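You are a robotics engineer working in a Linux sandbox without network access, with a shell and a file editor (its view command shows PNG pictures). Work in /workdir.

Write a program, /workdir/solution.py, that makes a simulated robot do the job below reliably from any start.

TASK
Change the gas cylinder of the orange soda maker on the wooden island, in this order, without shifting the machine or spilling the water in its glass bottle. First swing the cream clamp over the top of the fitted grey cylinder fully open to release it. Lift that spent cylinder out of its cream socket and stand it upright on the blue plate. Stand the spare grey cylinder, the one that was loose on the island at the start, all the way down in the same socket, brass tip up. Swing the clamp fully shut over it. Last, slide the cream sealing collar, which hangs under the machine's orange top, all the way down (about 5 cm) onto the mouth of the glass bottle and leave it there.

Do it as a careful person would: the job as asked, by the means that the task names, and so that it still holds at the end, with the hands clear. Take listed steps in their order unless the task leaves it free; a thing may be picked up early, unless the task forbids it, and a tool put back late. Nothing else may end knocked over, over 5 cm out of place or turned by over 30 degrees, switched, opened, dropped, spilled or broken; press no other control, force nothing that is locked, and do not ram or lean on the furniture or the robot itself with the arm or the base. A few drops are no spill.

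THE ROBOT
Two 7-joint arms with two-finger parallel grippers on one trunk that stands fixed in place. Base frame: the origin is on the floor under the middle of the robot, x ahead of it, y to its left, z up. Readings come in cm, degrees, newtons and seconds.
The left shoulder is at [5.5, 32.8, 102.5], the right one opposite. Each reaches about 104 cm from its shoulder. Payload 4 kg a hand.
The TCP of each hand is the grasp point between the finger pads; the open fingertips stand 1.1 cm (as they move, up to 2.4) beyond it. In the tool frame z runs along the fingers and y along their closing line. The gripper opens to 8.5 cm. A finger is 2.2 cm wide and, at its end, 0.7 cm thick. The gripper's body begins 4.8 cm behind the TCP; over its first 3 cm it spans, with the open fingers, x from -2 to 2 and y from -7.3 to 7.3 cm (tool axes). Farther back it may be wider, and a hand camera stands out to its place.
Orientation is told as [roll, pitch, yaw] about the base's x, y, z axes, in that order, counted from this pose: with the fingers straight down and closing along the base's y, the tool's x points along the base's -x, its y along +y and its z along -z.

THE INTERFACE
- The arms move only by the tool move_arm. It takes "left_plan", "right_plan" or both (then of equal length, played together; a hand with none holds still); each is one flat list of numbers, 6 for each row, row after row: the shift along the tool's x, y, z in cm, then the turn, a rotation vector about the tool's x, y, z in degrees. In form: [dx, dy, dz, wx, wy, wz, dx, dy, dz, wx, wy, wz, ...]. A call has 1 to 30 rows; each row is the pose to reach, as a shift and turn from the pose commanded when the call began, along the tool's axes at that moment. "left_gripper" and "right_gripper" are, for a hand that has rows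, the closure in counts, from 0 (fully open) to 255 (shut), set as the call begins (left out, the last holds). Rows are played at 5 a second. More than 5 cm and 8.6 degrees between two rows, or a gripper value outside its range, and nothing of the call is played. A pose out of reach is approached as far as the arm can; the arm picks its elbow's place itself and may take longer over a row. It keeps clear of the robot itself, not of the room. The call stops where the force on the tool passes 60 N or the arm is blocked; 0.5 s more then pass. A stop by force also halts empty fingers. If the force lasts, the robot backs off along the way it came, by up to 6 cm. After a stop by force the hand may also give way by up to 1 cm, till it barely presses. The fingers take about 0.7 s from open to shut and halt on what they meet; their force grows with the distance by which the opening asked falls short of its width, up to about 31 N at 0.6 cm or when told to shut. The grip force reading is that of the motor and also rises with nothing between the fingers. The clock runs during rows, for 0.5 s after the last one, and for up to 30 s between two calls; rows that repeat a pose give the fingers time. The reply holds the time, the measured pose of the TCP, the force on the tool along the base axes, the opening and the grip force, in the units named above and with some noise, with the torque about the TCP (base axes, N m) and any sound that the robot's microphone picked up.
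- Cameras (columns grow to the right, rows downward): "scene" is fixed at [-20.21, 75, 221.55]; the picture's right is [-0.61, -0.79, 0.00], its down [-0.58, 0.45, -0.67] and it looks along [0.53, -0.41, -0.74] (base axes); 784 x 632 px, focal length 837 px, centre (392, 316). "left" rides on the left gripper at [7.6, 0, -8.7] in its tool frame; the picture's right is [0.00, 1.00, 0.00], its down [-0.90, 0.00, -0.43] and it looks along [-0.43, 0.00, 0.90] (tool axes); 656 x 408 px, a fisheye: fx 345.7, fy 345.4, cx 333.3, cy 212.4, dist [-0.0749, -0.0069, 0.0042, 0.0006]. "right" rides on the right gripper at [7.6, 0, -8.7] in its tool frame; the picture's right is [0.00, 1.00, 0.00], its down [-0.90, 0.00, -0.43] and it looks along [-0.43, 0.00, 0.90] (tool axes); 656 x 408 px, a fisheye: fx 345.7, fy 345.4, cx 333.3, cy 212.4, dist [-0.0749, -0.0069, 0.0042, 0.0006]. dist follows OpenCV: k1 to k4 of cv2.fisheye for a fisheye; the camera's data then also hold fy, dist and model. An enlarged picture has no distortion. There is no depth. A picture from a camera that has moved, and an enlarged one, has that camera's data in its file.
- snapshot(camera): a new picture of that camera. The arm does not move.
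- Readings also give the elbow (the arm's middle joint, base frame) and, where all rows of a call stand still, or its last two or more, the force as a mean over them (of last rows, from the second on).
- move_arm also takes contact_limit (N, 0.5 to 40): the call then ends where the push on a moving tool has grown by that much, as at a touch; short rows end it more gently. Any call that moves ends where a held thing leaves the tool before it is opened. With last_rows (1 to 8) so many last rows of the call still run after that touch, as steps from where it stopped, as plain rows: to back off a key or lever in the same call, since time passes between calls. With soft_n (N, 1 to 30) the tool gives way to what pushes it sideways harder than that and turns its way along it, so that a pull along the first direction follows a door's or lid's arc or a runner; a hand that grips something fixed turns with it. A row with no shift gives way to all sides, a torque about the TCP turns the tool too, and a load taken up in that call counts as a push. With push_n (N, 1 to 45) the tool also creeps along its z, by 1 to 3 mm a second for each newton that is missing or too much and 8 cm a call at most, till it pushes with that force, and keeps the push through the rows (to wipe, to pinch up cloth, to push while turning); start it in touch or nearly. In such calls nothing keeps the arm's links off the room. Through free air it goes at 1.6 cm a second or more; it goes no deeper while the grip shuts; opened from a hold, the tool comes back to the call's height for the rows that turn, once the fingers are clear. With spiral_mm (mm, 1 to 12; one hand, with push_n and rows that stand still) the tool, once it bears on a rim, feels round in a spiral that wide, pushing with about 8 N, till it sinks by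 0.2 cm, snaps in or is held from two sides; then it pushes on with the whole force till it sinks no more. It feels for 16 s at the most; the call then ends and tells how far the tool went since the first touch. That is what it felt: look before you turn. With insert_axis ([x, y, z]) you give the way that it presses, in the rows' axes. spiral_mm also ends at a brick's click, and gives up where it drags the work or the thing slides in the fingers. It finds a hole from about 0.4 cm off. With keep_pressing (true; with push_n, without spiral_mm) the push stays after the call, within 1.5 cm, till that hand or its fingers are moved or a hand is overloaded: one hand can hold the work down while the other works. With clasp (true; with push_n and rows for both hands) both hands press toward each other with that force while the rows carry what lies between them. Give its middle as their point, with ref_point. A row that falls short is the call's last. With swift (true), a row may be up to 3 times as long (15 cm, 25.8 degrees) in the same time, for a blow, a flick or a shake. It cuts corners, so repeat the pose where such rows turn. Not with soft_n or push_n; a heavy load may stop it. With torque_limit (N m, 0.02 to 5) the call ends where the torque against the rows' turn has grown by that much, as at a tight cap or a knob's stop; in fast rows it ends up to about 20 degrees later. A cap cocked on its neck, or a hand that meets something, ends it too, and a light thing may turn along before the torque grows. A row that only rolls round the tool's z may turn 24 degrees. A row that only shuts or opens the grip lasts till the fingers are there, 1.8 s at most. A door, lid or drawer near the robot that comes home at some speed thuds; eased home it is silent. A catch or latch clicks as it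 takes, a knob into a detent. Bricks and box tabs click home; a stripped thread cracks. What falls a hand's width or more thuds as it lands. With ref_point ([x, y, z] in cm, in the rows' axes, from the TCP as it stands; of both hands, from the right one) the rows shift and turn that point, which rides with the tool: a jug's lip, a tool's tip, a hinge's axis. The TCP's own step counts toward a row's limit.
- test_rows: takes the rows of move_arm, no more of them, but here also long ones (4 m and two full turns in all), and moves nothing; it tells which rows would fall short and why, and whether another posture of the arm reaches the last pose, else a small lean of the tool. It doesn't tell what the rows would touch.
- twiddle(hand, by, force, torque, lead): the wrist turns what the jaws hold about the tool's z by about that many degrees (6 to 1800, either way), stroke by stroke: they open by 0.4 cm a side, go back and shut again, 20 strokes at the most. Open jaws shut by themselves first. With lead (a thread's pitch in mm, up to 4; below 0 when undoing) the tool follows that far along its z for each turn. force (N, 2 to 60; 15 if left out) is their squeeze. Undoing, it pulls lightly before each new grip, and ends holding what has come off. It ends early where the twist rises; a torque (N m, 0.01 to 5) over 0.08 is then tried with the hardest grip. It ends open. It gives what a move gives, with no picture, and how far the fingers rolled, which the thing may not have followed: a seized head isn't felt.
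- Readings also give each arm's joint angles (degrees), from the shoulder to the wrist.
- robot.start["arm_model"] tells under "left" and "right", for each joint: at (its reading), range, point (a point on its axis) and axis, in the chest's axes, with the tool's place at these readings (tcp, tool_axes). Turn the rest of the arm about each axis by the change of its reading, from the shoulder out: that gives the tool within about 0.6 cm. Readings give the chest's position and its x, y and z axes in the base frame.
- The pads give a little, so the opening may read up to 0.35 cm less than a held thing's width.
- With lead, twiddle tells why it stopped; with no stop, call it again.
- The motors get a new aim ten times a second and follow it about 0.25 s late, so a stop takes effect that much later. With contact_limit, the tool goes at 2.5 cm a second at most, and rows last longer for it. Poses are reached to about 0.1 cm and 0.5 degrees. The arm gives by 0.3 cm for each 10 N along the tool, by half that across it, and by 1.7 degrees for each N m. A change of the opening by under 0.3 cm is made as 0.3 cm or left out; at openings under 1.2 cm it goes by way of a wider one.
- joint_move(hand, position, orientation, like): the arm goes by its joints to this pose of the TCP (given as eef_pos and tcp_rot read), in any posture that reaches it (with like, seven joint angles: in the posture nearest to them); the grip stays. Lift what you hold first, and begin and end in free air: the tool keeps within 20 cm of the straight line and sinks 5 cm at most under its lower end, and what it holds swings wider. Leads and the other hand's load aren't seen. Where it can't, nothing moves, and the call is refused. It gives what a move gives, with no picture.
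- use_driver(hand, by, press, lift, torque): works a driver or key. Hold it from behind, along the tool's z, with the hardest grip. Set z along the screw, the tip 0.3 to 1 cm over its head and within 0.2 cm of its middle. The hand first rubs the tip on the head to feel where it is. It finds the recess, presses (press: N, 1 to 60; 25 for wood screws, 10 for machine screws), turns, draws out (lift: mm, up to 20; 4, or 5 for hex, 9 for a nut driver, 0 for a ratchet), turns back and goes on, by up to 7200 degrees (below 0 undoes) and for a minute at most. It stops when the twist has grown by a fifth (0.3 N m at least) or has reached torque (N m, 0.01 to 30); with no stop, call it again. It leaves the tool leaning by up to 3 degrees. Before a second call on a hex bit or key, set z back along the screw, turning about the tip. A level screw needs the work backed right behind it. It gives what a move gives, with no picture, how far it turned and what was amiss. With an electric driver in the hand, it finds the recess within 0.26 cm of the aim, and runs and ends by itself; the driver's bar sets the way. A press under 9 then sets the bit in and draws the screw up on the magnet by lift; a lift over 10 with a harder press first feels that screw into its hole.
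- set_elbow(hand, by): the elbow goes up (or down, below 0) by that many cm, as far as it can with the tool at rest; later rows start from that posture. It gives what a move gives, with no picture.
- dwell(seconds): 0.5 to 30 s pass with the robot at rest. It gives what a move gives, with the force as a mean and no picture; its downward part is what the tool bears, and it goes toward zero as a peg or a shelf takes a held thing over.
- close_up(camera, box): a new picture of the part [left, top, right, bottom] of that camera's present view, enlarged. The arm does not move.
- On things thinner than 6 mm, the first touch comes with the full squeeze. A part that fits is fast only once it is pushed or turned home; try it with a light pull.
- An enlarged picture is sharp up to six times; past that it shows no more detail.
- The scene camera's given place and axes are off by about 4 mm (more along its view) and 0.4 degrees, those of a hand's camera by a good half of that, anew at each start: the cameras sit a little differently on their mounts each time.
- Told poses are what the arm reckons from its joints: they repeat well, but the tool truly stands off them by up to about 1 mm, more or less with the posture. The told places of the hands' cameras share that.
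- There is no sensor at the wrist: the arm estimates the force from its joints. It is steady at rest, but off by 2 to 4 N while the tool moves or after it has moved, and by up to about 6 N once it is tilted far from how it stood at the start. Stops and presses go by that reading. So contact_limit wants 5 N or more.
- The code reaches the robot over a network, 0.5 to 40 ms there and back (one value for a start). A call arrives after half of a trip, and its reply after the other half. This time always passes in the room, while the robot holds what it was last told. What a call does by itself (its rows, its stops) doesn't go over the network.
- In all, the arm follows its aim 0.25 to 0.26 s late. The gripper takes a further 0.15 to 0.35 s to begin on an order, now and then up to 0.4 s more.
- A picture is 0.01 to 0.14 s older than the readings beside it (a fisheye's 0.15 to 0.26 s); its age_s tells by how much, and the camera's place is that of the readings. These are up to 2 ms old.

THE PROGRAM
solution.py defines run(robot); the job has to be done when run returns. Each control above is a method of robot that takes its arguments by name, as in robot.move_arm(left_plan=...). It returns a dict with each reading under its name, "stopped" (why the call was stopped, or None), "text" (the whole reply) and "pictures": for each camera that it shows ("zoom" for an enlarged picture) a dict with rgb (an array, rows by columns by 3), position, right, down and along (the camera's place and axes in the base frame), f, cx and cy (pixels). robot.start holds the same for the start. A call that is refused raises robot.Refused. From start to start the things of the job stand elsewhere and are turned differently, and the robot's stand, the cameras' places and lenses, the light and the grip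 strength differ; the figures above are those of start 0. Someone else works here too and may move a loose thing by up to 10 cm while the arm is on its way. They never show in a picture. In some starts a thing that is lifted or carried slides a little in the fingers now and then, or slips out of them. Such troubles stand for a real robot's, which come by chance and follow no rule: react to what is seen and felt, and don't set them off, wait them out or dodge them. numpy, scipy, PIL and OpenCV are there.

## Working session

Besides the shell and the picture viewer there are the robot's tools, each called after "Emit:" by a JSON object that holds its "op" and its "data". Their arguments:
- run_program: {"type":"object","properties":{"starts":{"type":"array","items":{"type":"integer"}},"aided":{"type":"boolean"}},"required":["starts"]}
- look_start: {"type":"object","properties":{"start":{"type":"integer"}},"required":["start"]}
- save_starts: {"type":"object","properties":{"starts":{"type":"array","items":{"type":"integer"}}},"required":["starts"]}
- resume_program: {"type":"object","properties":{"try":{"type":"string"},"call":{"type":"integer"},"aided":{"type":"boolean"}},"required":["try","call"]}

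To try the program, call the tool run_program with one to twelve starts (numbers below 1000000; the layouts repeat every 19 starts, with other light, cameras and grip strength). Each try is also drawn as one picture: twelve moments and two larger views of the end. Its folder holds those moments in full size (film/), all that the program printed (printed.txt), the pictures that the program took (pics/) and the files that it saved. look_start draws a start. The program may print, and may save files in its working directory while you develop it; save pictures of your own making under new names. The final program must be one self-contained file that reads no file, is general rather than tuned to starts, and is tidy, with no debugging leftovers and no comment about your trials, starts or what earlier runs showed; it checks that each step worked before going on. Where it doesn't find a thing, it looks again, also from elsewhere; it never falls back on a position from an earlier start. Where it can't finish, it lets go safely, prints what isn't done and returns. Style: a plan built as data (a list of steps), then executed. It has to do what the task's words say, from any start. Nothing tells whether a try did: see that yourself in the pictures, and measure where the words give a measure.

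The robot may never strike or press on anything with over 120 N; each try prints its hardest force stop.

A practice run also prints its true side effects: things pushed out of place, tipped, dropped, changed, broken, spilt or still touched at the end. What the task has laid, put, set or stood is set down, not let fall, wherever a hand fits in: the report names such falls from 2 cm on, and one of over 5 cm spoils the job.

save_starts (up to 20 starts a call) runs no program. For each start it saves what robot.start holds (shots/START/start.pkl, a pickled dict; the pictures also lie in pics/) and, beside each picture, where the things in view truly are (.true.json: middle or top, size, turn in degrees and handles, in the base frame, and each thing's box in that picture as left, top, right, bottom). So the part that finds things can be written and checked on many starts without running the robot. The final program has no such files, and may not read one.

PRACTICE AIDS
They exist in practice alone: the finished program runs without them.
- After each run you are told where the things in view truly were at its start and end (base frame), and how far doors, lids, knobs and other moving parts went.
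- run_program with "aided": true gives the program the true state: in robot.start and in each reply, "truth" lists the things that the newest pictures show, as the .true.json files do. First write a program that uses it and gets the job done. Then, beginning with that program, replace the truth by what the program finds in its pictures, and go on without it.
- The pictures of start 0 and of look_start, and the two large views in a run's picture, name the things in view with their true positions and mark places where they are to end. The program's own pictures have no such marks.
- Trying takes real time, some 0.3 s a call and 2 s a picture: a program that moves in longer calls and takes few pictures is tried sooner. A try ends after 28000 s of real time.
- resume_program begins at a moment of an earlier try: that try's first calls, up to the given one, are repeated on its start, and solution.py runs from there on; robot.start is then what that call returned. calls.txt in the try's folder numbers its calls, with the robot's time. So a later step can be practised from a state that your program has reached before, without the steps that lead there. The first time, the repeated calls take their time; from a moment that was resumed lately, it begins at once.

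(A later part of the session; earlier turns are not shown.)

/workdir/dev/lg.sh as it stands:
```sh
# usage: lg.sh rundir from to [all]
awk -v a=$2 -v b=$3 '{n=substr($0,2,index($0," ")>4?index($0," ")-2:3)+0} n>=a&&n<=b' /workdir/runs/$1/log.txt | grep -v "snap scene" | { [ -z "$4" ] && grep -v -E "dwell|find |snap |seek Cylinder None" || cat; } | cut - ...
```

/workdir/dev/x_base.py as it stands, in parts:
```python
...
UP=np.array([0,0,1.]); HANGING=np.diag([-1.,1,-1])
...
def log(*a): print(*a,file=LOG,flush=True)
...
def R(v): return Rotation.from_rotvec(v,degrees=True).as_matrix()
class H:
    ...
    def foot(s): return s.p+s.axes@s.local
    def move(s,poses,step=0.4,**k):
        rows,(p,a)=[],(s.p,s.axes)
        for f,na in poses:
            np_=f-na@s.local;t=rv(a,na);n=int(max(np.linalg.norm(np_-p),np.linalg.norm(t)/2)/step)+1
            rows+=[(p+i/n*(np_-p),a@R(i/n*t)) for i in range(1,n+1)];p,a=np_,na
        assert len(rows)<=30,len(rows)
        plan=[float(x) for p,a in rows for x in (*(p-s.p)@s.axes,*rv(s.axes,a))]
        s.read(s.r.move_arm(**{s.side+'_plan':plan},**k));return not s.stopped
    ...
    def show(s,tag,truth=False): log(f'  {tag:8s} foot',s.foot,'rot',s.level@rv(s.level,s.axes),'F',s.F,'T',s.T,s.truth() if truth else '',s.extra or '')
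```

```bash
cd /workdir; sed 's/\[(\[67.5, 19.8, 107.7\], -\?180.0)\]//; s/(right hand): the force.*//' runs/021_start126/log.txt
```

```text
d (1, 0, 0) off (0, 0, 0)
  hover    foot [66.62 12.6  97.08] rot [ 0.11  8.2  -0.3 ] F [  0.8  -2.  -13.9] T [ 0.23 -0.46  0.07] cyl [68.7, 12.7, 112.0] tilt 9  
  touch    foot [66.69 12.67 95.89] rot [-0.01  8.1   0.1 ] F [ 1.8 -2.2 -9.1] T [ 0.4  -0.65  0.26]  
  slid     foot [67.66 12.53 95.5 ] rot [-0.18  8.4   0.1 ] F [ -1.6  -2.3 -14.6] T [ 0.44 -0.08 -0.11] cyl [69.8, 12.7, 110.4] tilt 9  
  upright  foot [67.72 12.5  95.58] rot [-0.17  0.24 -0.3 ] F [  0.2  -3.6 -13.4] T [ 0.21 -0.16 -0.08] cyl [67.7, 12.7, 110.6] tilt 1  
  down     foot [67.68 12.61 92.96] rot [-0.08 -0.39  0.1 ] F [ -0.2  -3.2 -13.2] T [ 0.3  -0.23  0.16] cyl [67.6, 12.8, 108.0] tilt 0  
d (1, 0, 0) off (0.3, 0, 0)
  hover    foot [66.83 12.63 97.05] rot [-0.03  8.4   0.2 ] F [  2.1  -3.8 -13.7] T [ 0.21 -0.51  0.28] cyl [69.0, 12.8, 111.9] tilt 9  
  touch    foot [66.97 12.6  95.84] rot [-0.05  8.2   0.1 ] F [  1.3  -2.2 -10.7] T [ 0.35 -0.47  0.34]  ["stopped in row 11 
  slid     foot [67.66 12.59 95.78] rot [-0.2  8.7  0.1] F [ -1.7  -1.3 -13.7] T [ 0.34  0.11 -0.04] cyl [69.9, 12.8, 110.7] tilt 9  
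  upright  foot [67.76 12.74 95.42] rot [0.1  0.69 0.1 ] F [ -3.1  -1.6 -12.7] T [ 0.42  0.49 -0.07] cyl [67.9, 12.8, 110.4] tilt 1  
  down     foot [67.79 12.74 94.86] rot [ 0.12  0.49 -0.2 ] F [ -0.2  -3.3 -15.1] T [ 0.49 -0.29  0.03] cyl [67.9, 12.8, 109.9] tilt 1  ["stopped in row 6 
d (1, 0, 0) off (-0.3, 0, 0)
  hover    foot [66.46 12.5  97.03] rot [-0.29  7.99  0.  ] F [  0.4  -5.3 -14.1] T [ 0.35 -0.62  0.15] cyl [68.4, 12.7, 111.9] tilt 9  
  touch    foot [66.41 12.59 95.97] rot [-0.25  8.1  -0.1 ] F [  0.2  -2.3 -10.8] T [ 0.16 -0.34  0.19]  ["stopped in row 10 
  slid     foot [67.42 12.58 95.92] rot [0.16 8.   0.5 ] F [ -0.3  -3.7 -13.3] T [ 0.13 -0.43 -0.04] cyl [69.4, 12.7, 110.8] tilt 9  
  upright  foot [67.48 12.72 95.98] rot [ 0.08  0.06 -0.1 ] F [ 1.8 -3.1 -4.2] T [ 0.38 -0.44  0.03] cyl [67.5, 12.8, 111.0] tilt 1  
  down     foot [67.47 12.73 95.97] rot [ 0.03  0.2  -0.  ] F [ 2.3 -2.7 -6.1] T [ 0.31 -0.4  -0.04] cyl [67.5, 12.8, 111.0] tilt 1  ["stopped in row 4 
d (1, 0, 0) off (0, 0.35, 0)
  hover    foot [66.62 12.97 96.94] rot [ 0.01  8.1  -0.3 ] F [  1.3  -4.5 -13.9] T [ 0.09 -0.55  0.28] cyl [68.7, 13.1, 111.8] tilt 9  
  touch    foot [66.74 12.87 95.94] rot [0.03 8.   0.  ] F [ 1.  -2.7 -9.3] T [ 0.17 -0.46  0.04]  ["stopped in row 10 
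  slid     foot [67.65 12.97 95.88] rot [-0.09  8.2   0.2 ] F [  0.3  -3.4 -13.1] T [-0.02 -0.38  0.07] cyl [69.7, 13.1, 110.7] tilt 9  
  upright  foot [67.68 13.12 95.48] rot [ 0.38  0.47 -0.2 ] F [ -0.7  -1.6 -13.3] T [ 0.18  0.06 -0.11] cyl [67.8, 13.1, 110.5] tilt 1  
  down     foot [67.64 13.05 92.99] rot [ 0.19 -0.23  0.1 ] F [  0.3  -3.1 -13.1] T [ 0.24 -0.2   0.11] cyl [67.6, 13.0, 108.0] tilt 1  
d (1, 0, 0) off (0, -0.35, 0)
  hover    foot [66.59 12.23 97.05] rot [-0.17  8.2  -0.2 ] F [ -0.4  -2.8 -13.4] T [ 0.18 -0.38  0.13] cyl [68.7, 12.3, 111.9] tilt 9  
  touch    foot [66.61 12.29 96.21] rot [0.03 8.2  0.  ] F [  1.4  -3.  -11.4] T [ 0.48 -0.27  0.15]  ["stopped in row 11 
  slid     foot [67.72 12.34 96.06] rot [ 0.11  8.3  -0.1 ] F [ -0.3  -3.  -14. ] T [ 0.31 -0.3   0.12] cyl [69.8, 12.5, 110.9] tilt 9  
  upright  foot [67.75 12.18 95.81] rot [0.09 0.04 0.1 ] F [ -0.1  -2.7 -12.5] T [ 0.22 -0.23  0.12] cyl [67.7, 12.4, 110.8] tilt 2  
  down     foot [67.75 12.32 93.04] rot [ 0.02 -0.5   0.2 ] F [ -1.6  -2.5 -12.3] T [ 0.13 -0.23 -0.08] cyl [67.6, 12.5, 108.0] tilt 1  
d (0, -1, 0) off (0, 0, 0)
  hover    foot [67.53 13.49 96.97] rot [ 8.1  -0.18 -0.4 ] F [  0.1  -4.1 -13.3] T [-0.08 -0.32 -0.03] cyl [67.4, 11.6, 111.8] tilt 9  
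  touch    foot [67.57 13.39 95.99] rot [ 8.2  -0.16  0.  ] F [  1.8  -3.7 -10.7] T [ 0.24 -0.39  0.1 ]  ["stopped in row 10 
  slid     foot [67.47 12.34 95.81] rot [7.9  0.11 0.  ] F [  2.6  -2.6 -13.8] T [ 0.11 -0.32  0.28] cyl [67.5, 10.5, 110.7] tilt 9  
  upright  foot [67.47 12.33 95.57] rot [ 0.  -0.   0.1] F [  1.4  -3.5 -15.1] T [ 0.36 -0.59 -0.08] cyl [67.5, 12.6, 110.6] tilt 1  
  down     foot [67.55 12.55 93.08] rot [0.  0.  0.3] F [  1.   -3.2 -13.6] T [ 0.37 -0.4   0.11] cyl [67.5, 12.7, 108.1] tilt 1  
d (0, -1, 0) off (0.35, 0, 0)
  hover    foot [67.86 13.39 97.03] rot [ 7.9  -0.21  0.2 ] F [  1.1  -2.3 -13.3] T [-0.24 -0.18  0.14] cyl [67.8, 11.5, 111.9] tilt 8  
  touch    foot [67.88 13.52 96.13] rot [ 8.29 -0.3  -0.3 ] F [-0.2 -2.5 -9.5] T [ 0.2  -0.3   0.02]  ["stopped in row 11 
  slid     foot [67.57 12.45 96.04] rot [ 8.37  0.74 -0.1 ] F [ -0.7  -2.8 -14.5] T [0.24 0.01 0.11] cyl [67.8, 10.5, 110.9] tilt 9  
  upright  foot [67.6  12.31 95.63] rot [-0.21  0.56  0.4 ] F [ -2.9  -2.1 -12.7] T [ 0.19  0.15 -0.17] cyl [67.7, 12.6, 110.6] tilt 1  
  down     foot [67.69 12.56 93.16] rot [-0.15  0.37 -0.2 ] F [ -3.8  -4.9 -12.4] T [0.24 0.52 0.02] cyl [67.8, 12.8, 108.1] tilt 1  
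d (0, -1, 0) off (-0.35, 0, 0)
  hover    foot [67.12 13.45 97.03] rot [7.9  0.01 0.1 ] F [  1.3  -2.9 -13.2] T [ 0.   -0.44  0.25] cyl [67.0, 11.6, 111.8] tilt 9  
  touch    foot [67.02 13.51 96.3 ] rot [8.39 0.3  0.1 ] F [ 2.3 -1.  -9.8] T [ 0.24 -0.54  0.18]  ["stopped in row 10 
  slid     foot [67.29 12.42 96.23] rot [ 8.09 -0.36 -0.1 ] F [  1.   -2.4 -11.1] T [ 0.16 -0.25  0.07] cyl [67.1, 10.6, 111.0] tilt 10  
  upright  foot [67.1  12.31 96.15] rot [ 0. -0.  0.] F [ 1.9 -2.2 -4.9] T [ 0.06 -0.43  0.  ] cyl [67.1, 12.6, 111.1] tilt 3  
  down     foot [67.13 12.33 96.15] rot [-0.   0.   0.1] F [ 2.  -2.  -6.7] T [ 0.58 -0.42  0.  ] cyl [67.1, 12.7, 111.0] tilt 3  ["stopped in row 4 
d (0, -1, 0) off (0, 0.3, 0)
  hover    foot [67.56 13.79 97.03] rot [ 8.3  -0.22  0.2 ] F [ -0.3  -3.2 -13.7] T [ 0.06 -0.57 -0.08] cyl [67.5, 12.0, 111.8] tilt 11  
  touch    foot [67.6  13.68 96.08] rot [ 8.1  -0.23  0.2 ] F [ 1.  -2.4 -9.9] T [ 0.02 -0.4   0.03]  ["stopped in row 11 
  slid     foot [67.46 12.87 96.01] rot [8.4 0.1 0. ] F [  0.9  -2.7 -11.6] T [ 0.17 -0.38  0.  ] cyl [67.5, 11.0, 110.8] tilt 11  
  upright  foot [67.44 12.57 96.07] rot [-0.05  0.19 -0.1 ] F [ 3.8 -4.6 -1.1] T [ 0.63 -0.4   0.34] cyl [67.4, 13.0, 111.0] tilt 3  
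  down     foot [67.42 12.57 96.07] rot [-0.05  0.3  -0.1 ] F [ 2.8 -3.8 -7.5] T [ 0.61 -0.51  0.13] cyl [67.5, 13.0, 111.0] tilt 3  ["stopped in row 5 
d (0, -1, 0) off (0, -0.3, 0)
  hover    foot [67.6  13.17 97.04] rot [ 8.2  -0.22  0.1 ] F [  0.9  -1.7 -12.8] T [-0.04 -0.47  0.11] cyl [67.5, 11.4, 111.8] tilt 11  
  touch    foot [67.59 13.13 96.02] rot [ 8.1  -0.28 -0.1 ] F [ 3.8 -2.5 -8.9] T [ 0.   -0.52  0.2 ]  ["stopped in row 11 
  slid     foot [67.47 12.02 95.92] rot [ 7.9   0.12 -0.1 ] F [  0.9  -2.3 -13.8] T [ 0.18 -0.28  0.09] cyl [67.5, 10.3, 110.7] tilt 11  
  upright  foot [67.48 11.92 96.05] rot [ 0.  0. -0.] F [ 3.2 -4.7 -2.3] T [ 0.1  -0.41  0.46] cyl [67.5, 12.3, 110.9] tilt 3  
  down     foot [67.48 12.01 96.05] rot [-0.   0.   0.1] F [ 2.7 -3.1 -6.3] T [ 0.16 -0.57  0.21] cyl [67.4, 12.3, 110.9] tilt 3  ["stopped in row 4 
```

```bash
cd /workdir; cat dev/x_base.py - > solution.py <<'E'
def run(robot):
    h=H(robot,'right',19.05);c=np.array([67.5,12.65,96.0])
    offs=[(0,0),(.3,.3),(-.3,.3),(.3,-.3),(-.3,-.3),(0,.5),(0,-.5),(.45,0),(-.45,0)]
    for s,off in itertools.product((1,-1),offs):
        d=np.array([s,0,0.]);off=np.array([off[0]*s,off[1],0]);log('d',d,'off',off);T=lambda a:R(a*np.cross(UP,d))@h.level
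        p=c+off
        h.move([(p-1.0*d+1.1*UP,T(8))]*2)
        h.move([(p-1.0*d-0.5*UP,T(8))],0.15,contact_limit=5.0);h.show('touch')
        z=(h.foot[2]-96)*UP
        h.move([(p+0.5*d+z,T(8))]*2,0.15);h.show('slid')
        h.move([(p+0.5*d+z-0.6*UP,T(0))]*2,0.4);h.show('upright',True)
        if h.foot[2]<95.75:
            h.move([(np.r_[p[:2],h.foot[2]-0.4],T(0))]*2,0.2)
            h.move([(p-3.6*UP,T(0))],0.2,contact_limit=6.0);h.show('down',True)
        if h.foot[2]<93.1:
            h.move([(h.foot-0.2*UP,h.axes)]*3)
            h.move([(h.foot,h.axes)]*6,right_gripper=40)
            h.move([(c-3.2*UP,h.level)]*3);h.move([(c-3.2*UP,h.level)]*7,right_gripper=255);h.show('regrip',True)
        f=h.foot.copy();f[2]=96.8
        h.move([(f,h.axes)]*2);h.move([(f,h.level)]*2)
E
```

```text
(no output)
```

Emit:
{"op": "resume_program", "data": {"try": "019_start126", "call": 202, "aided": true}}

```text
start 126: the program ran to its end; ended at 640 s after 212 calls; force stops 0; side effects: gas cylinder is still touched; picture: runs/022_start126/film.png
truly, at the start (base frame, cm): soda maker cylinder clamp middle [67.5, 12.5, 123.7], turned to -0.0 degrees (shut 0.0, open 100.0); soda gas cylinder middle [67.5, 12.8, 107.8], turned 0.0 degrees; side plate middle [42.2, 52.0, 92.1], turned 14.0 degrees; soda gas cylinder middle [74.1, -6.4, 106.0], turned 37.0 degrees; soda maker cylinder bay top [67.5, 12.8, 92.8], turned -180.0 degrees; soda maker sealing head middle [67.5, 26.0, 117.4], slid to 0.06 (shut 0.0, open 5.3); soda maker middle [67.5, 19.8, 107.7], turned -180.0 degrees; soda carafe middle [67.5, 25.0, 101.9], turned -135.0 degrees; soda maker gas button middle [67.5, 24.0, 124.8], slid to -0.0 (shut 0.0, open 0.3)
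truly, at the end (base frame, cm): soda maker cylinder clamp middle [67.5, 16.6, 128.7], turned to 100.0 degrees (shut 0.0, open 100.0); soda gas cylinder middle [42.7, 51.5, 106.5], turned 22.0 degrees; side plate middle [42.2, 52.0, 92.1], turned 14.0 degrees; soda gas cylinder middle [67.5, 12.9, 111.7], turned 55.0 degrees; soda maker sealing head middle [67.5, 26.0, 117.4], slid to 0.04 (shut 0.0, open 5.3); soda maker middle [67.5, 19.8, 107.7], turned -180.0 degrees; soda maker gas button middle [67.5, 24.0, 124.8], slid to -0.0 (shut 0.0, open 0.3); soda carafe middle [67.5, 25.0, 101.9], turned -135.0 degrees
truly, parts that move: soda maker cylinder clamp turns from 0 (shut) to 100 (open) degrees: -0 at the start, -0 to 100 on the way, 100 at the end; soda maker sealing head slides from 0 (shut) to 53 (open) mm: 0.6 at the start, 0.4 to 0.6 on the way, 0.4 at the end; soda maker gas button slides from 0 (shut) to 3 (open) mm: -0 at the start, -0 to -0 on the way, -0 at the end
```

```bash
cd /workdir; sed 's/\[(\[67.5, 19.8, 107.7\], -\?180.0)\]//; s/(right hand): the force.*//' runs/022_start126/log.txt | grep -v regrip | cut -c1-170
```

```text
d [1. 0. 0.] off [0 0 0]
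  touch    foot [66.59 12.66 95.92] rot [-0.03  8.   -0.1 ] F [  1.3  -1.9 -10.1] T [ 0.04 -0.55  0.06]  ["stopped in row 11 
  slid     foot [67.6  12.64 95.75] rot [-0.15  8.5  -0.  ] F [ -3.3  -4.1 -12. ] T [ 0.01  0.1  -0.08]  
  upright  foot [67.69 12.78 95.38] rot [0.17 0.68 0.3 ] F [ -2.3  -2.5 -13.4] T [0.17 0.43 0.1 ] cyl [67.8, 12.9, 110.4] tilt 1  
  down     foot [67.65 12.59 93.98] rot [ 0.   0.  -0.2] F [ -2.5  -2.1 -12.6] T [ 0.23  0.13 -0.14] cyl [67.6, 12.8, 109.0] tilt 0  ["stopped in row 7 
d [1. 0. 0.] off [0.3 0.3 0. ]
  touch    foot [66.73 12.91 96.09] rot [0.08 8.2  0.1 ] F [ 1.6 -2.7 -9.8] T [ 0.02 -0.5   0.12]  ["stopped in row 11 
  slid     foot [67.73 12.85 95.99] rot [-0.51  9.19 -0.1 ] F [ -2.4  -4.4 -14.6] T [0.29 0.23 0.29]  
  upright  foot [67.79 13.25 95.54] rot [0.28 0.86 0.1 ] F [ -4.3  -5.1 -11.7] T [-0.12  0.63  0.2 ] cyl [68.0, 13.2, 110.5] tilt 2  
  down     foot [67.91 12.96 94.31] rot [ 0.   0.  -0.1] F [ -0.4  -4.3 -14.6] T [ 0.38 -0.08 -0.1 ] cyl [67.8, 13.0, 109.3] tilt 1  ["stopped in row 6 
d [1. 0. 0.] off [-0.3  0.3  0. ]
  touch    foot [66.25 12.91 96.06] rot [-0.06  8.    0.2 ] F [ 1.1 -2.6 -9.3] T [ 0.   -0.56  0.19]  ["stopped in row 11 
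  slid     foot [67.64 12.9  95.9 ] rot [-0.13  8.1   0.1 ] F [  0.6  -3.2 -12.5] T [ 0.2  -0.6   0.27]  
  upright  foot [67.61 13.01 96.  ] rot [ 0.09  0.18 -0.2 ] F [ 3.5 -2.7 -0.4] T [ 0.42 -0.3   0.2 ] cyl [67.6, 13.0, 111.0] tilt 1  
d [1. 0. 0.] off [ 0.3 -0.3  0. ]
  touch    foot [66.79 12.28 96.18] rot [-0.16  7.9   0.1 ] F [  2.1  -3.9 -10.9] T [ 0.18 -0.54  0.35]  ["stopped in row 10 
  slid     foot [67.77 12.4  96.09] rot [ 0.   9.3 -0. ] F [ -2.9  -1.9 -11.8] T [0.11 0.11 0.03]  
  upright  foot [67.84 12.45 95.59] rot [-0.05  0.9   0.1 ] F [ -3.3  -1.1 -12.3] T [0.52 0.67 0.27] cyl [68.0, 12.7, 110.5] tilt 2  
  down     foot [67.92 12.32 94.06] rot [-0.   0.  -0.1] F [ -0.7  -2.9 -13.4] T [ 0.27  0.   -0.15] cyl [67.8, 12.5, 109.0] tilt 2  ["stopped in row 7 
d [1. 0. 0.] off [-0.3 -0.3  0. ]
  touch    foot [66.22 12.43 96.1 ] rot [-0.06  7.9   0.1 ] F [ 2.2 -2.  -8.8] T [ 0.27 -0.39  0.24]  ["stopped in row 12 
  slid     foot [67.72 12.26 95.96] rot [0.01 8.   0.2 ] F [  0.5  -3.2 -13.1] T [ 0.1  -0.39 -0.08]  
  upright  foot [67.61 12.36 95.5 ] rot [-0.02  0.3  -0.2 ] F [  1.4  -3.2 -13.4] T [ 0.15 -0.33  0.22] cyl [67.6, 12.6, 110.4] tilt 1  
  down     foot [67.3  12.38 92.97] rot [ 0.15 -0.37 -0.2 ] F [  3.2  -3.  -10.6] T [ 0.06 -0.69  0.23] cyl [67.3, 12.6, 107.9] tilt 1  ["stopped in row 14 
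d [1. 0. 0.] off [0.  0.5 0. ]
  touch    foot [66.55 13.27 96.11] rot [ 0.31  7.99 -0.2 ] F [ 1.  -3.3 -9.3] T [ 0.17 -0.35  0.19]  ["stopped in row 11 
  slid     foot [67.64 12.79 95.9 ] rot [-0.92  8.95 -0.1 ] F [ -1.5  -4.5 -12.2] T [-0.09  0.16  0.28]  
  upright  foot [67.67 13.3  95.46] rot [0.19 0.57 0.3 ] F [ -2.5  -3.7 -14.3] T [0.17 0.44 0.27] cyl [67.8, 13.3, 110.6] tilt 2  
  down     foot [67.68 13.2  92.81] rot [ 0.1  -0.39 -0.1 ] F [-1.1 -2.4 -9.8] T [ 0.33 -0.01  0.18] cyl [67.6, 13.2, 107.9] tilt 1  
d [1. 0. 0.] off [ 0.  -0.5  0. ]
  touch    foot [66.48 12.23 96.08] rot [-0.03  8.1   0.2 ] F [  0.2  -2.5 -11. ] T [ 0.03 -0.23  0.17]  ["stopped in row 9 
  slid     foot [67.64 12.21 96.07] rot [ 0.3   8.69 -0.3 ] F [ -1.9  -1.5 -12.1] T [0.22 0.   0.05]  
  upright  foot [67.72 12.23 95.36] rot [0.09 0.69 0.3 ] F [ -2.7  -1.1 -14.2] T [0.49 0.09 0.25] cyl [67.8, 12.5, 110.5] tilt 2  
  down     foot [67.7  12.07 92.8 ] rot [-0.19 -0.35 -0.4 ] F [-0.7 -1.6 -9.7] T [ 0.2  -0.34  0.08] cyl [67.6, 12.4, 107.9] tilt 2  ["stopped in row 13 
d [1. 0. 0.] off [0.45 0.   0.  ]
  touch    foot [66.93 12.64 95.83] rot [ 0.14  8.2  -0.  ] F [  0.5  -3.2 -10.4] T [ 0.3  -0.35  0.07]  ["stopped in row 11 
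  slid     foot [67.56 12.67 95.79] rot [-0.34  9.59  0.1 ] F [ -3.9  -5.7 -14.5] T [0.07 0.58 0.09]  
  upright  foot [67.92 13.03 95.27] rot [0.43 0.9  0.2 ] F [ -6.2  -3.1 -12.3] T [0.27 1.02 0.09] cyl [68.1, 13.1, 110.3] tilt 2  
  down     foot [68.13 12.48 94.32] rot [-0.43 -0.25 -0.  ] F [ -0.9  -3.  -14.4] T [ 0.08 -0.32 -0.07] cyl [67.9, 12.9, 109.2] tilt 1  ["stopped in row 4 
d [1. 0. 0.] off [-0.45  0.    0.  ]
  touch    foot [66.05 12.68 96.17] rot [0.22 8.   0.1 ] F [ 0.9 -4.5 -8.7] T [ 0.16 -0.3   0.05]  ["stopped in row 10 
  slid     foot [67.49 12.63 96.05] rot [-0.18  8.1  -0.4 ] F [ -0.1  -3.1 -13.9] T [ 0.16 -0.37  0.09]  
  upright  foot [67.55 12.66 96.11] rot [0.17 0.11 0.2 ] F [ 4.1 -3.7  1.6] T [ 0.2  -0.31  0.28] cyl [67.5, 12.8, 111.0] tilt 1  
d [-1.  0.  0.] off [0 0 0]
  touch    foot [68.53 12.71 96.12] rot [ 0.37 -8.19 -0.2 ] F [ 2.  -4.  -9.2] T [ 0.48 -0.16  0.35]  ["stopped in row 12 
  slid     foot [67.41 12.53 96.11] rot [-0.27 -8.8  -0.3 ] F [  4.7  -3.  -13. ] T [ 0.41 -0.78  0.23]  
  upright  foot [67.26 12.54 95.53] rot [-0.1  -0.39  0.1 ] F [  5.7  -3.8 -12.4] T [-0.07 -0.94  0.25] cyl [67.2, 12.8, 110.3] tilt 1  
  down     foot [67.22 12.83 93.01] rot [0.21 0.34 0.1 ] F [  2.   -3.2 -10.1] T [ 0.29 -0.38  0.18] cyl [67.3, 12.9, 107.8] tilt 1  ["stopped in row 14 
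d [-1.  0.  0.] off [-0.3  0.3  0. ]
  touch    foot [68.32 12.95 96.2 ] rot [ 0.14 -8.3   0.1 ] F [  0.6  -3.7 -10.1] T [ 0.14 -0.18  0.02]  ["stopped in row 11 
  slid     foot [67.35 12.77 96.19] rot [-0.37 -9.39 -0.3 ] F [  5.6  -2.5 -13. ] T [ 0.08 -0.97  0.17]  
  upright  foot [67.05 12.93 95.61] rot [-0.11 -0.89  0.2 ] F [  7.8  -2.5 -12.2] T [ 0.04 -1.66  0.35] cyl [66.9, 13.1, 110.6] tilt 2  
  down     foot [66.98 13.06 93.4 ] rot [0.26 0.15 0.1 ] F [  2.5  -2.8 -12.6] T [-0.01 -0.56  0.25] cyl [67.1, 13.1, 108.3] tilt 2  ["stopped in row 10 
d [-1.  0.  0.] off [0.3 0.3 0. ]
  touch    foot [68.79 13.02 96.18] rot [ 0.11 -8.1  -0.1 ] F [ -0.2  -2.2 -11.2] T [ 0.34 -0.1   0.06]  ["stopped in row 10 
  slid     foot [67.29 12.9  96.06] rot [-0.05 -8.   -0.1 ] F [  0.8  -3.  -14.6] T [ 0.39 -0.33 -0.08]  
  upright  foot [67.28 13.   96.03] rot [-0.14 -0.26  0.1 ] F [-2.1 -4.1 -1.2] T [-0.09 -0.45 -0.04] cyl [67.3, 13.1, 110.9] tilt 2  
d [-1.  0.  0.] off [-0.3 -0.3  0. ]
  touch    foot [68.28 12.49 96.26] rot [ 0.21 -8.3  -0.3 ] F [  0.4  -2.5 -11.4] T [ 0.48 -0.19  0.04]  ["stopped in row 10 
  slid     foot [67.16 12.36 96.12] rot [ 0.45 -8.89  0.2 ] F [  4.1  -2.2 -14.5] T [ 0.57 -0.7   0.24]  
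  upright  foot [67.16 12.11 95.69] rot [-0.38 -0.92 -0.4 ] F [  4.9  -3.2 -12.8] T [ 0.04 -1.1   0.13] cyl [67.0, 12.5, 110.6] tilt 2  
  down     foot [67.04 12.47 93.03] rot [ 0.26 -0.15 -0.3 ] F [  3.1  -2.1 -11.7] T [ 0.29 -0.57  0.08] cyl [67.1, 12.6, 107.9] tilt 1  ["stopped in row 15 
d [-1.  0.  0.] off [ 0.3 -0.3  0. ]
  touch    foot [68.84 12.34 96.11] rot [-0.24 -8.1  -0.2 ] F [  1.1  -3.3 -10.5] T [-0.22 -0.34  0.36]  ["stopped in row 10 
  slid     foot [67.45 12.44 96.06] rot [ 0.41 -8.39  0.2 ] F [  3.4  -2.7 -13.1] T [ 0.26 -0.6   0.37]  
  upright  foot [67.37 12.32 95.46] rot [-0.14 -0.15  0.1 ] F [  2.   -2.7 -14.3] T [ 0.07 -0.58  0.1 ] cyl [67.3, 12.6, 110.5] tilt 1  
  down     foot [67.59 12.4  92.85] rot [-0.03  0.4  -0.2 ] F [  0.5  -3.4 -10.3] T [ 0.43 -0.3   0.32] cyl [67.7, 12.7, 107.8] tilt 1  ["stopped in row 14 
d [-1.  0.  0.] off [0.  0.5 0. ]
  touch    foot [68.48 13.03 96.1 ] rot [ 0.05 -8.1   0.1 ] F [ 0.  -3.3 -9. ] T [ 0.16 -0.24  0.14]  ["stopped in row 12 
  slid     foot [67.41 13.07 95.92] rot [-0.35 -8.79 -0.  ] F [  3.8  -3.1 -13.5] T [-0.06 -0.8   0.08]  
  upright  foot [67.24 13.09 95.53] rot [-0.11 -0.59 -0.3 ] F [  4.8  -3.7 -11.7] T [-0.16 -0.97 -0.01] cyl [67.1, 13.2, 110.6] tilt 2  
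  down     foot [67.17 13.31 92.84] rot [ 0.32  0.95 -0.2 ] F [ 1.3 -3.3 -9.2] T [ 0.32 -0.39  0.16] cyl [67.5, 13.3, 107.9] tilt 2  ["stopped in row 14 
d [-1.  0.  0.] off [ 0.  -0.5  0. ]
  touch    foot [68.53 12.23 96.21] rot [ 0.14 -8.3  -0.1 ] F [  0.7  -2.9 -11.4] T [ 0.34 -0.38 -0.01]  ["stopped in row 10 
  slid     foot [67.42 12.27 96.1 ] rot [ 0.54 -8.78 -0.2 ] F [  4.9  -1.6 -15.4] T [ 0.58 -0.61  0.21]  
  upright  foot [67.26 11.99 95.71] rot [-0.33 -0.62 -0.  ] F [  3.5  -1.2 -13.3] T [ 0.38 -1.14  0.1 ] cyl [67.1, 12.5, 110.6] tilt 2  
  down     foot [67.21 12.31 92.93] rot [-0.05  0.3  -0.1 ] F [ 1.  -2.7 -9.2] T [ 0.05 -0.24  0.03] cyl [67.3, 12.6, 107.8] tilt 1  ["stopped in row 14 
d [-1.  0.  0.] off [-0.45  0.    0.  ]
  touch    foot [68.04 12.64 95.88] rot [-0.1 -8.2  0. ] F [ 0.2 -2.3 -9.6] T [ 0.28 -0.33  0.11]  ["stopped in row 11 
  slid     foot [67.35 12.58 95.83] rot [ 0.21 -9.4  -0.3 ] F [  5.1  -1.5 -13.6] T [ 0.53 -1.08  0.1 ]  
  upright  foot [67.   12.57 95.42] rot [-0.04 -0.9   0.1 ] F [  6.5  -2.  -13.2] T [ 0.42 -1.44 -0.06] cyl [66.8, 12.8, 110.4] tilt 2  
  down     foot [66.99 12.64 93.84] rot [ 0.   0.  -0.4] F [  3.4  -2.2 -14.1] T [ 0.28 -0.67  0.3 ] cyl [67.1, 12.8, 108.7] tilt 1  ["stopped in row 7 
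d [-1.  0.  0.] off [0.45 0.   0.  ]
  touch    foot [69.09 12.7  96.2 ] rot [ 0.09 -8.4  -0.2 ] F [  0.6  -4.3 -10.2] T [ 0.27 -0.45 -0.06]  ["stopped in row 10 
  slid     foot [67.44 12.56 96.06] rot [-0.21 -7.9  -0.2 ] F [ -0.3  -3.4 -13.7] T [ 0.16 -0.33 -0.04]  
  upright  foot [67.42 12.66 95.59] rot [-0.1   0.02  0.3 ] F [ -0.4  -2.9 -14. ] T [ 0.21 -0.02 -0.04] cyl [67.4, 12.9, 110.4] tilt 1  
  down     foot [67.62 12.68 94.04] rot [0.01 0.6  0.2 ] F [ -2.3  -4.2 -12.4] T [0.11 0.23 0.4 ] cyl [67.8, 12.9, 108.9] tilt 1  ["stopped in row 8 
```

```bash
cd /workdir; W=200 sh dev/lg.sh 019_start126 385 397 all | grep -v dwell; echo; W=220 sh dev/lg.sh 019_start117 55 140 | cut -c1-230
```

```text
[385  383.5]   snap right clamp 100.0 cyl[42.7, 51.5, 106.5]/0 plate[42.2, 52.0, 92.1] cyl[66.7, 13.3, 111.3]/1 collar 0.04
[385  383.5]     check hold (19.05 -0.00 -0.02 0.00) last (19.33 -0.00 0.21 0.20) 104/9 ref (19.36 -0.00 0.23 0.20) foot [66.71 13.09 96.3 ] unloaded -1.4 0.0s
[386  383.5]     find machine (67.49 12.83 90.50 88.99 100.59 0.00) 149/21 d19 0.1s
[386  383.5]     find spent (42.93 51.34 91.12 0.00 0.00) 46/9 d55 0.0s
[386  383.5]     find plate (43.22 50.94 91.00) 31/1 d56 0.0s
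[387  384.8] move_arm r 3 {'contact_limit': 7.0} [66.81, 12.63, 115.45] [19.9, 89.8, -69.9] F [1.0, -3.1, -13.8] gap 5.95 q [ -3  60 -43  58 118 -58 -71] 
[388  386.5] move_arm r 23 {'contact_limit': 6.0} [66.81, 12.52, 115.04] [37.3, 89.9, -52.5] F [0.1, -2.2, -10.0] gap 5.95 q [ -3  60 -43  59 117 -58 -70] ["stopped in row 6 (right hand): the force on
[390  387.5]   snap right clamp 100.0 cyl[42.7, 51.5, 106.5]/0 plate[42.2, 52.0, 92.1] cyl[66.8, 12.7, 111.0]/0 collar 0.04
[390  387.5]     check hold (19.05 -0.00 -0.02 0.00) last (19.32 -0.00 0.25 0.19) 98/12 ref (19.36 -0.00 0.23 0.20) foot [66.83 12.49 95.99] unloaded -1.4 0.0s
[391  388.7] move_arm r 3  [66.84, 12.62, 115.36] [129.9, 90.0, 40.0] F [1.1, -2.0, -13.2] gap 5.95 q [ -3  60 -43  59 117 -58 -70] 
[393  389.7]   snap right clamp 100.0 cyl[42.7, 51.5, 106.5]/0 plate[42.2, 52.0, 92.1] cyl[66.8, 12.7, 111.3]/0 collar 0.04
[393  389.7]     check hold (19.05 -0.00 -0.02 0.00) last (19.34 -0.00 0.22 0.19) 100/10 ref (19.36 -0.00 0.23 0.20) foot [66.84 12.6  96.3 ] unloaded -1.4 0.0s
[394  389.7]     find machine (67.48 12.84 90.50 88.91 100.59 0.00) 144/20 d19 0.1s
[394  389.7]     find spent (44.06 49.55 91.24 0.00 0.00) 70/13 d56 0.0s
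[394  389.7]     find plate (43.27 50.92 91.00) 31/0 d56 0.0s
[394  389.7] PRINT Trying again to stand the spare cylinder in the socket: moved: the spent cylinder.
[394  389.7]     plan_transfer spare right sw 55.0 cost 2 [66.84 12.6  96.8 ] 90 > [67.48 12.82 96.8 ] 90 room 1.2 tq 31.3 final True 0.5s
[395  391.5] move_arm r 3  [66.82, 12.51, 115.79] [150.2, 90.0, 60.3] F [1.1, -2.5, -12.7] gap 5.95 q [ -3  60 -43  58 117 -58 -71] 
[397  392.5]   snap right clamp 100.0 cyl[42.7, 51.5, 106.5]/0 plate[42.2, 52.0, 92.1] cyl[66.8, 12.6, 111.8]/0 collar 0.04
[397  392.5]     check hold (19.05 -0.00 -0.02 0.00) last (19.34 -0.00 0.23 0.18) 99/11 ref (19.36 -0.00 0.23 0.20) foot [66.82 12.49 96.73] unloaded -1.4 0.0s

[ 55   69.3] move_arm l 11  [59.72, 33.41, 131.72] [-116.6, 90.0, 63.5] F [-2.1, -3.5, 0.3] gap 0.0 q [  0  -8   1 122   3 -23  -2] 
[ 57   70.3]     gauge (71.21 33.43 90.81 90.47 101.87 0.00) 0.2s
[ 57   70.3] PRINT Done: swing the clamp open.
[ 57   70.3]     plan_transfer None 2.6s
[ 57   70.3]     plan_transfer spent left sw 30.0 cost 106 [71.22 33.6  96.8 ] 78 > [37.83 49.48 94.1 ] 84 room 1.1 tq 31.2 final True 1.8s
[ 57   70.3]     plan_transfer spare left sw -30.0 cost 43 [65.07 14.12 92.5 ] -60 > [56.17 48.5  92.5 ] -60 room 5.9 tq 23.9 final True 1.8s
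[ 57   70.3]     route 4 0.6s
[ 61   80.8] joint_move l   [62.28, 25.51, 131.5] [-103.6, 70.9, 61.5] F [0.3, -2.0, 0.4] gap 0.0 q [ -5  -1  -2 120  30 -38  -7] 
[ 65   84.2] joint_move l   [59.96, 16.23, 126.84] [-93.0, 60.8, 48.6] F [-0.3, -2.5, -0.3] gap 0.0 q [-20   7 -16 119  58 -53 -13] 
[ 69   87.7] joint_move l   [51.31, 10.42, 120.72] [-80.1, 59.6, 33.7] F [0.5, -0.6, -0.6] gap 0.0 q [-32  14 -27 118  86 -68 -19] 
[ 73   90.2] joint_move l   [54.62, 16.21, 115.99] [-82.3, 76.4, 32.8] F [0.1, -2.3, -0.2] gap 0.0 q [-39  27 -28 116  90 -71 -26] 
[ 77   92.8] joint_move l   [56.36, 21.82, 110.84] [124.5, 85.8, -119.6] F [-0.9, -2.5, -1.9] gap 0.0 q [-43  39 -27 113  94 -75 -34] 
[ 81   95.1] joint_move l   [60.1, 22.8, 110.02] [100.1, 90.0, -140.3] F [0.8, -1.7, 1.0] gap 0.0 q [-44  41 -30 110  92 -69 -32] 
[ 82   98.3] move_arm l 8 {'left_gripper': 0} [60.1, 22.8, 109.98] [-114.3, 90.0, 5.8] F [-0.7, -1.6, -0.6] gap 8.53 q [-44  41 -30 110  92 -69 -32] 
[ 86  102.1] move_arm l 10 {'contact_limit': 8.0} [62.6, 19.13, 110.01] [-123.4, 90.0, -3.3] F [-1.0, -1.5, -2.4] gap 8.53 q [-38  42 -31 108  88 -65 -31] 
[ 90  106.5] move_arm l 13 {'contact_limit': 8.0} [65.46, 14.34, 109.98] [-123.0, 90.0, -2.9] F [-0.1, -2.9, -0.8] gap 8.53 q [-32  44 -32 104  83 -60 -30] 
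[ 94  110.5] move_arm l 8 {'left_gripper': 255} [65.44, 14.37, 109.99] [-135.5, 90.0, -15.6] F [-1.3, -1.5, 0.9] gap 5.88 q [-32  44 -32 104  83 -60 -30] 
[ 96  111.5]     plan_transfer spare left sw -30.0 cost 43 [65.43 14.39 92.5 ] -60 > [56.17 48.5  92.5 ] -60 room 5.7 tq 23.9 final True 0.4s
[ 97  114.0] move_arm l 5  [65.4, 14.37, 111.46] [-173.8, 89.9, -54.0] F [0.4, -2.5, -1.9] gap 5.88 q [-32  42 -33 104  84 -60 -33] 
[ 99  115.1]     check hold (20.49 -0.00 -0.02 0.00) last (20.56 -0.00 -0.12 0.03) 97/16 ref (19.06 -0.00 0.01 0.03) foot [65.41 14.37 90.97] unloaded -0.5 0.2s
[100  115.1] PRINT Trying again to stand the spent cylinder on the plate: the spare cylinder slipped or touched something.
[102  116.5]     check hold (20.49 -0.00 -0.02 0.00) last (20.56 -0.00 -0.12 0.02) 98/15 ref (20.56 -0.00 0.01 0.03) foot [65.4  14.37 90.97] unloaded -0.5 0.0s
[103  119.3] move_arm l 8 {'left_gripper': 0} [65.39, 14.38, 111.46] [-175.1, 89.9, -55.3] F [1.8, -2.6, -2.0] gap 8.53 q [-32  42 -33 104  84 -60 -33] 
[104  121.8] move_arm l 10  [60.46, 23.02, 111.51] [-157.5, 90.0, -37.6] F [0.1, -2.1, -1.3] gap 8.53 q [-44  39 -30 108  93 -69 -35] 
[107  122.9]     plan_transfer None 2.6s
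[107  122.9] PRINT Stopping: there is no free way for the spent cylinder.
[107  122.9]     route 4 1.2s
[111  130.0] joint_move l   [58.88, 15.66, 129.61] [171.3, 76.1, -66.2] F [0.7, -1.7, -0.8] gap 8.53 q [-42  24 -40 110  72 -70 -43] 
[115  133.1] joint_move l   [64.95, 17.52, 136.89] [178.7, 74.0, -40.9] F [0.3, -3.1, -0.9] gap 8.53 q [-37  16 -40 106  51 -54 -37] 
[119  136.1] joint_move l   [66.76, 18.71, 142.84] [162.1, 73.0, -43.6] F [0.5, -2.0, -1.3] gap 8.53 q [-34   9 -42 102  31 -38 -30] 
[120  137.9] joint_move l   [65.21, 16.9, 146.04] [132.6, 72.3, -65.7] F [-1.6, -2.8, -0.5] gap 8.53 q [-28   2 -42  98   9 -21 -21] 
[124  141.2] joint_move l   [66.27, 31.86, 142.21] [60.4, 81.6, -119.0] F [-1.0, -2.0, -0.2] gap 8.53 q [-35  -2 -35  92   3   4 -12] 
[128  144.5] joint_move l   [61.06, 40.82, 139.35] [7.4, 70.7, -165.0] F [-1.2, -2.3, -0.2] gap 8.53 q [-39  -6 -24  86 -16  30  11] 
[129  146.5] joint_move l   [53.21, 42.93, 138.73] [2.0, 59.8, -174.9] F [-1.0, -1.4, -0.2] gap 8.53 q [-37 -10 -10  81 -27  55  27] 
[130  148.6] joint_move l   [44.02, 39.97, 141.05] [0.2, 54.9, 170.3] F [0.4, -1.7, -1.6] gap 8.53 q [-42 -14   0  74 -41  81  44] 
[133  149.6] PRINT Not done: stand the spent cylinder on the plate; stand the spare cylinder in the socket; swing the clamp shut; slide the collar down onto the bottle; take the hands clear.
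```

```bash
cd /workdir; grep -o "^\[.\{10\}\].*snap.*" runs/019_start121/log.txt | grep -o "^\[.\{10\}\]\|bay\[[^]]*\]" | paste - - | awk '{k=$NF $(NF-1) $(NF-2); if (k!=p) print; p=k}' | head -20; grep -E "PRINT" runs/019_start121/log.txt; grep -E "find machine" runs/019_start121/log.txt | awk '{print $1,$2,$3,$6,$7,$8,$9,$12,$13}' | column -c 200 | head -40
```

```text
[ 17   25.9]	[ 19   26.9]
bay[60.8, 30.2, 92.8]	[ 21   28.0]
bay[60.8, 30.2, 92.8]	[ 23   30.3]
bay[60.8, 30.2, 92.8]	[ 24   30.3]
[ 27   33.4]	bay[60.8, 30.2, 92.8]
[ 28   33.4]	[ 31   36.5]
bay[60.8, 30.2, 92.8]	[ 32   36.5]
[ 35   39.7]	bay[60.8, 30.2, 92.8]
[ 36   39.7]	[ 39   42.8]
bay[60.8, 30.2, 92.8]	[ 40   42.8]
[ 43   46.0]	bay[60.8, 30.2, 92.8]
[ 44   46.0]	[ 47   49.5]
bay[60.8, 30.2, 92.8]	[ 48   49.5]
[ 52   56.0]	bay[60.8, 30.2, 92.8]
[ 53   56.0]	[ 56   59.5]
bay[60.8, 30.2, 92.8]	[ 57   59.5]
[ 63   74.6]	bay[60.8, 30.2, 92.8]
[ 66   85.6]	[ 69   89.0]
bay[60.8, 30.2, 92.8]	[ 70   89.0]
[ 73   92.2]	bay[60.8, 30.2, 92.8]
[ 21   28.0] PRINT Done: find the soda maker, the plate and the spare cylinder.
[ 63   74.6] PRINT Done: swing the clamp open.
[170  193.4] PRINT Done: stand the spent cylinder on the plate.
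[244  290.4] PRINT Done: stand the spare cylinder in the socket.
[298  356.4] PRINT Done: swing the clamp shut.
[356  415.2] PRINT Done: slide the collar down onto the bottle.
[368  424.7] PRINT Done: take the hands clear.bash: column: command not found
```

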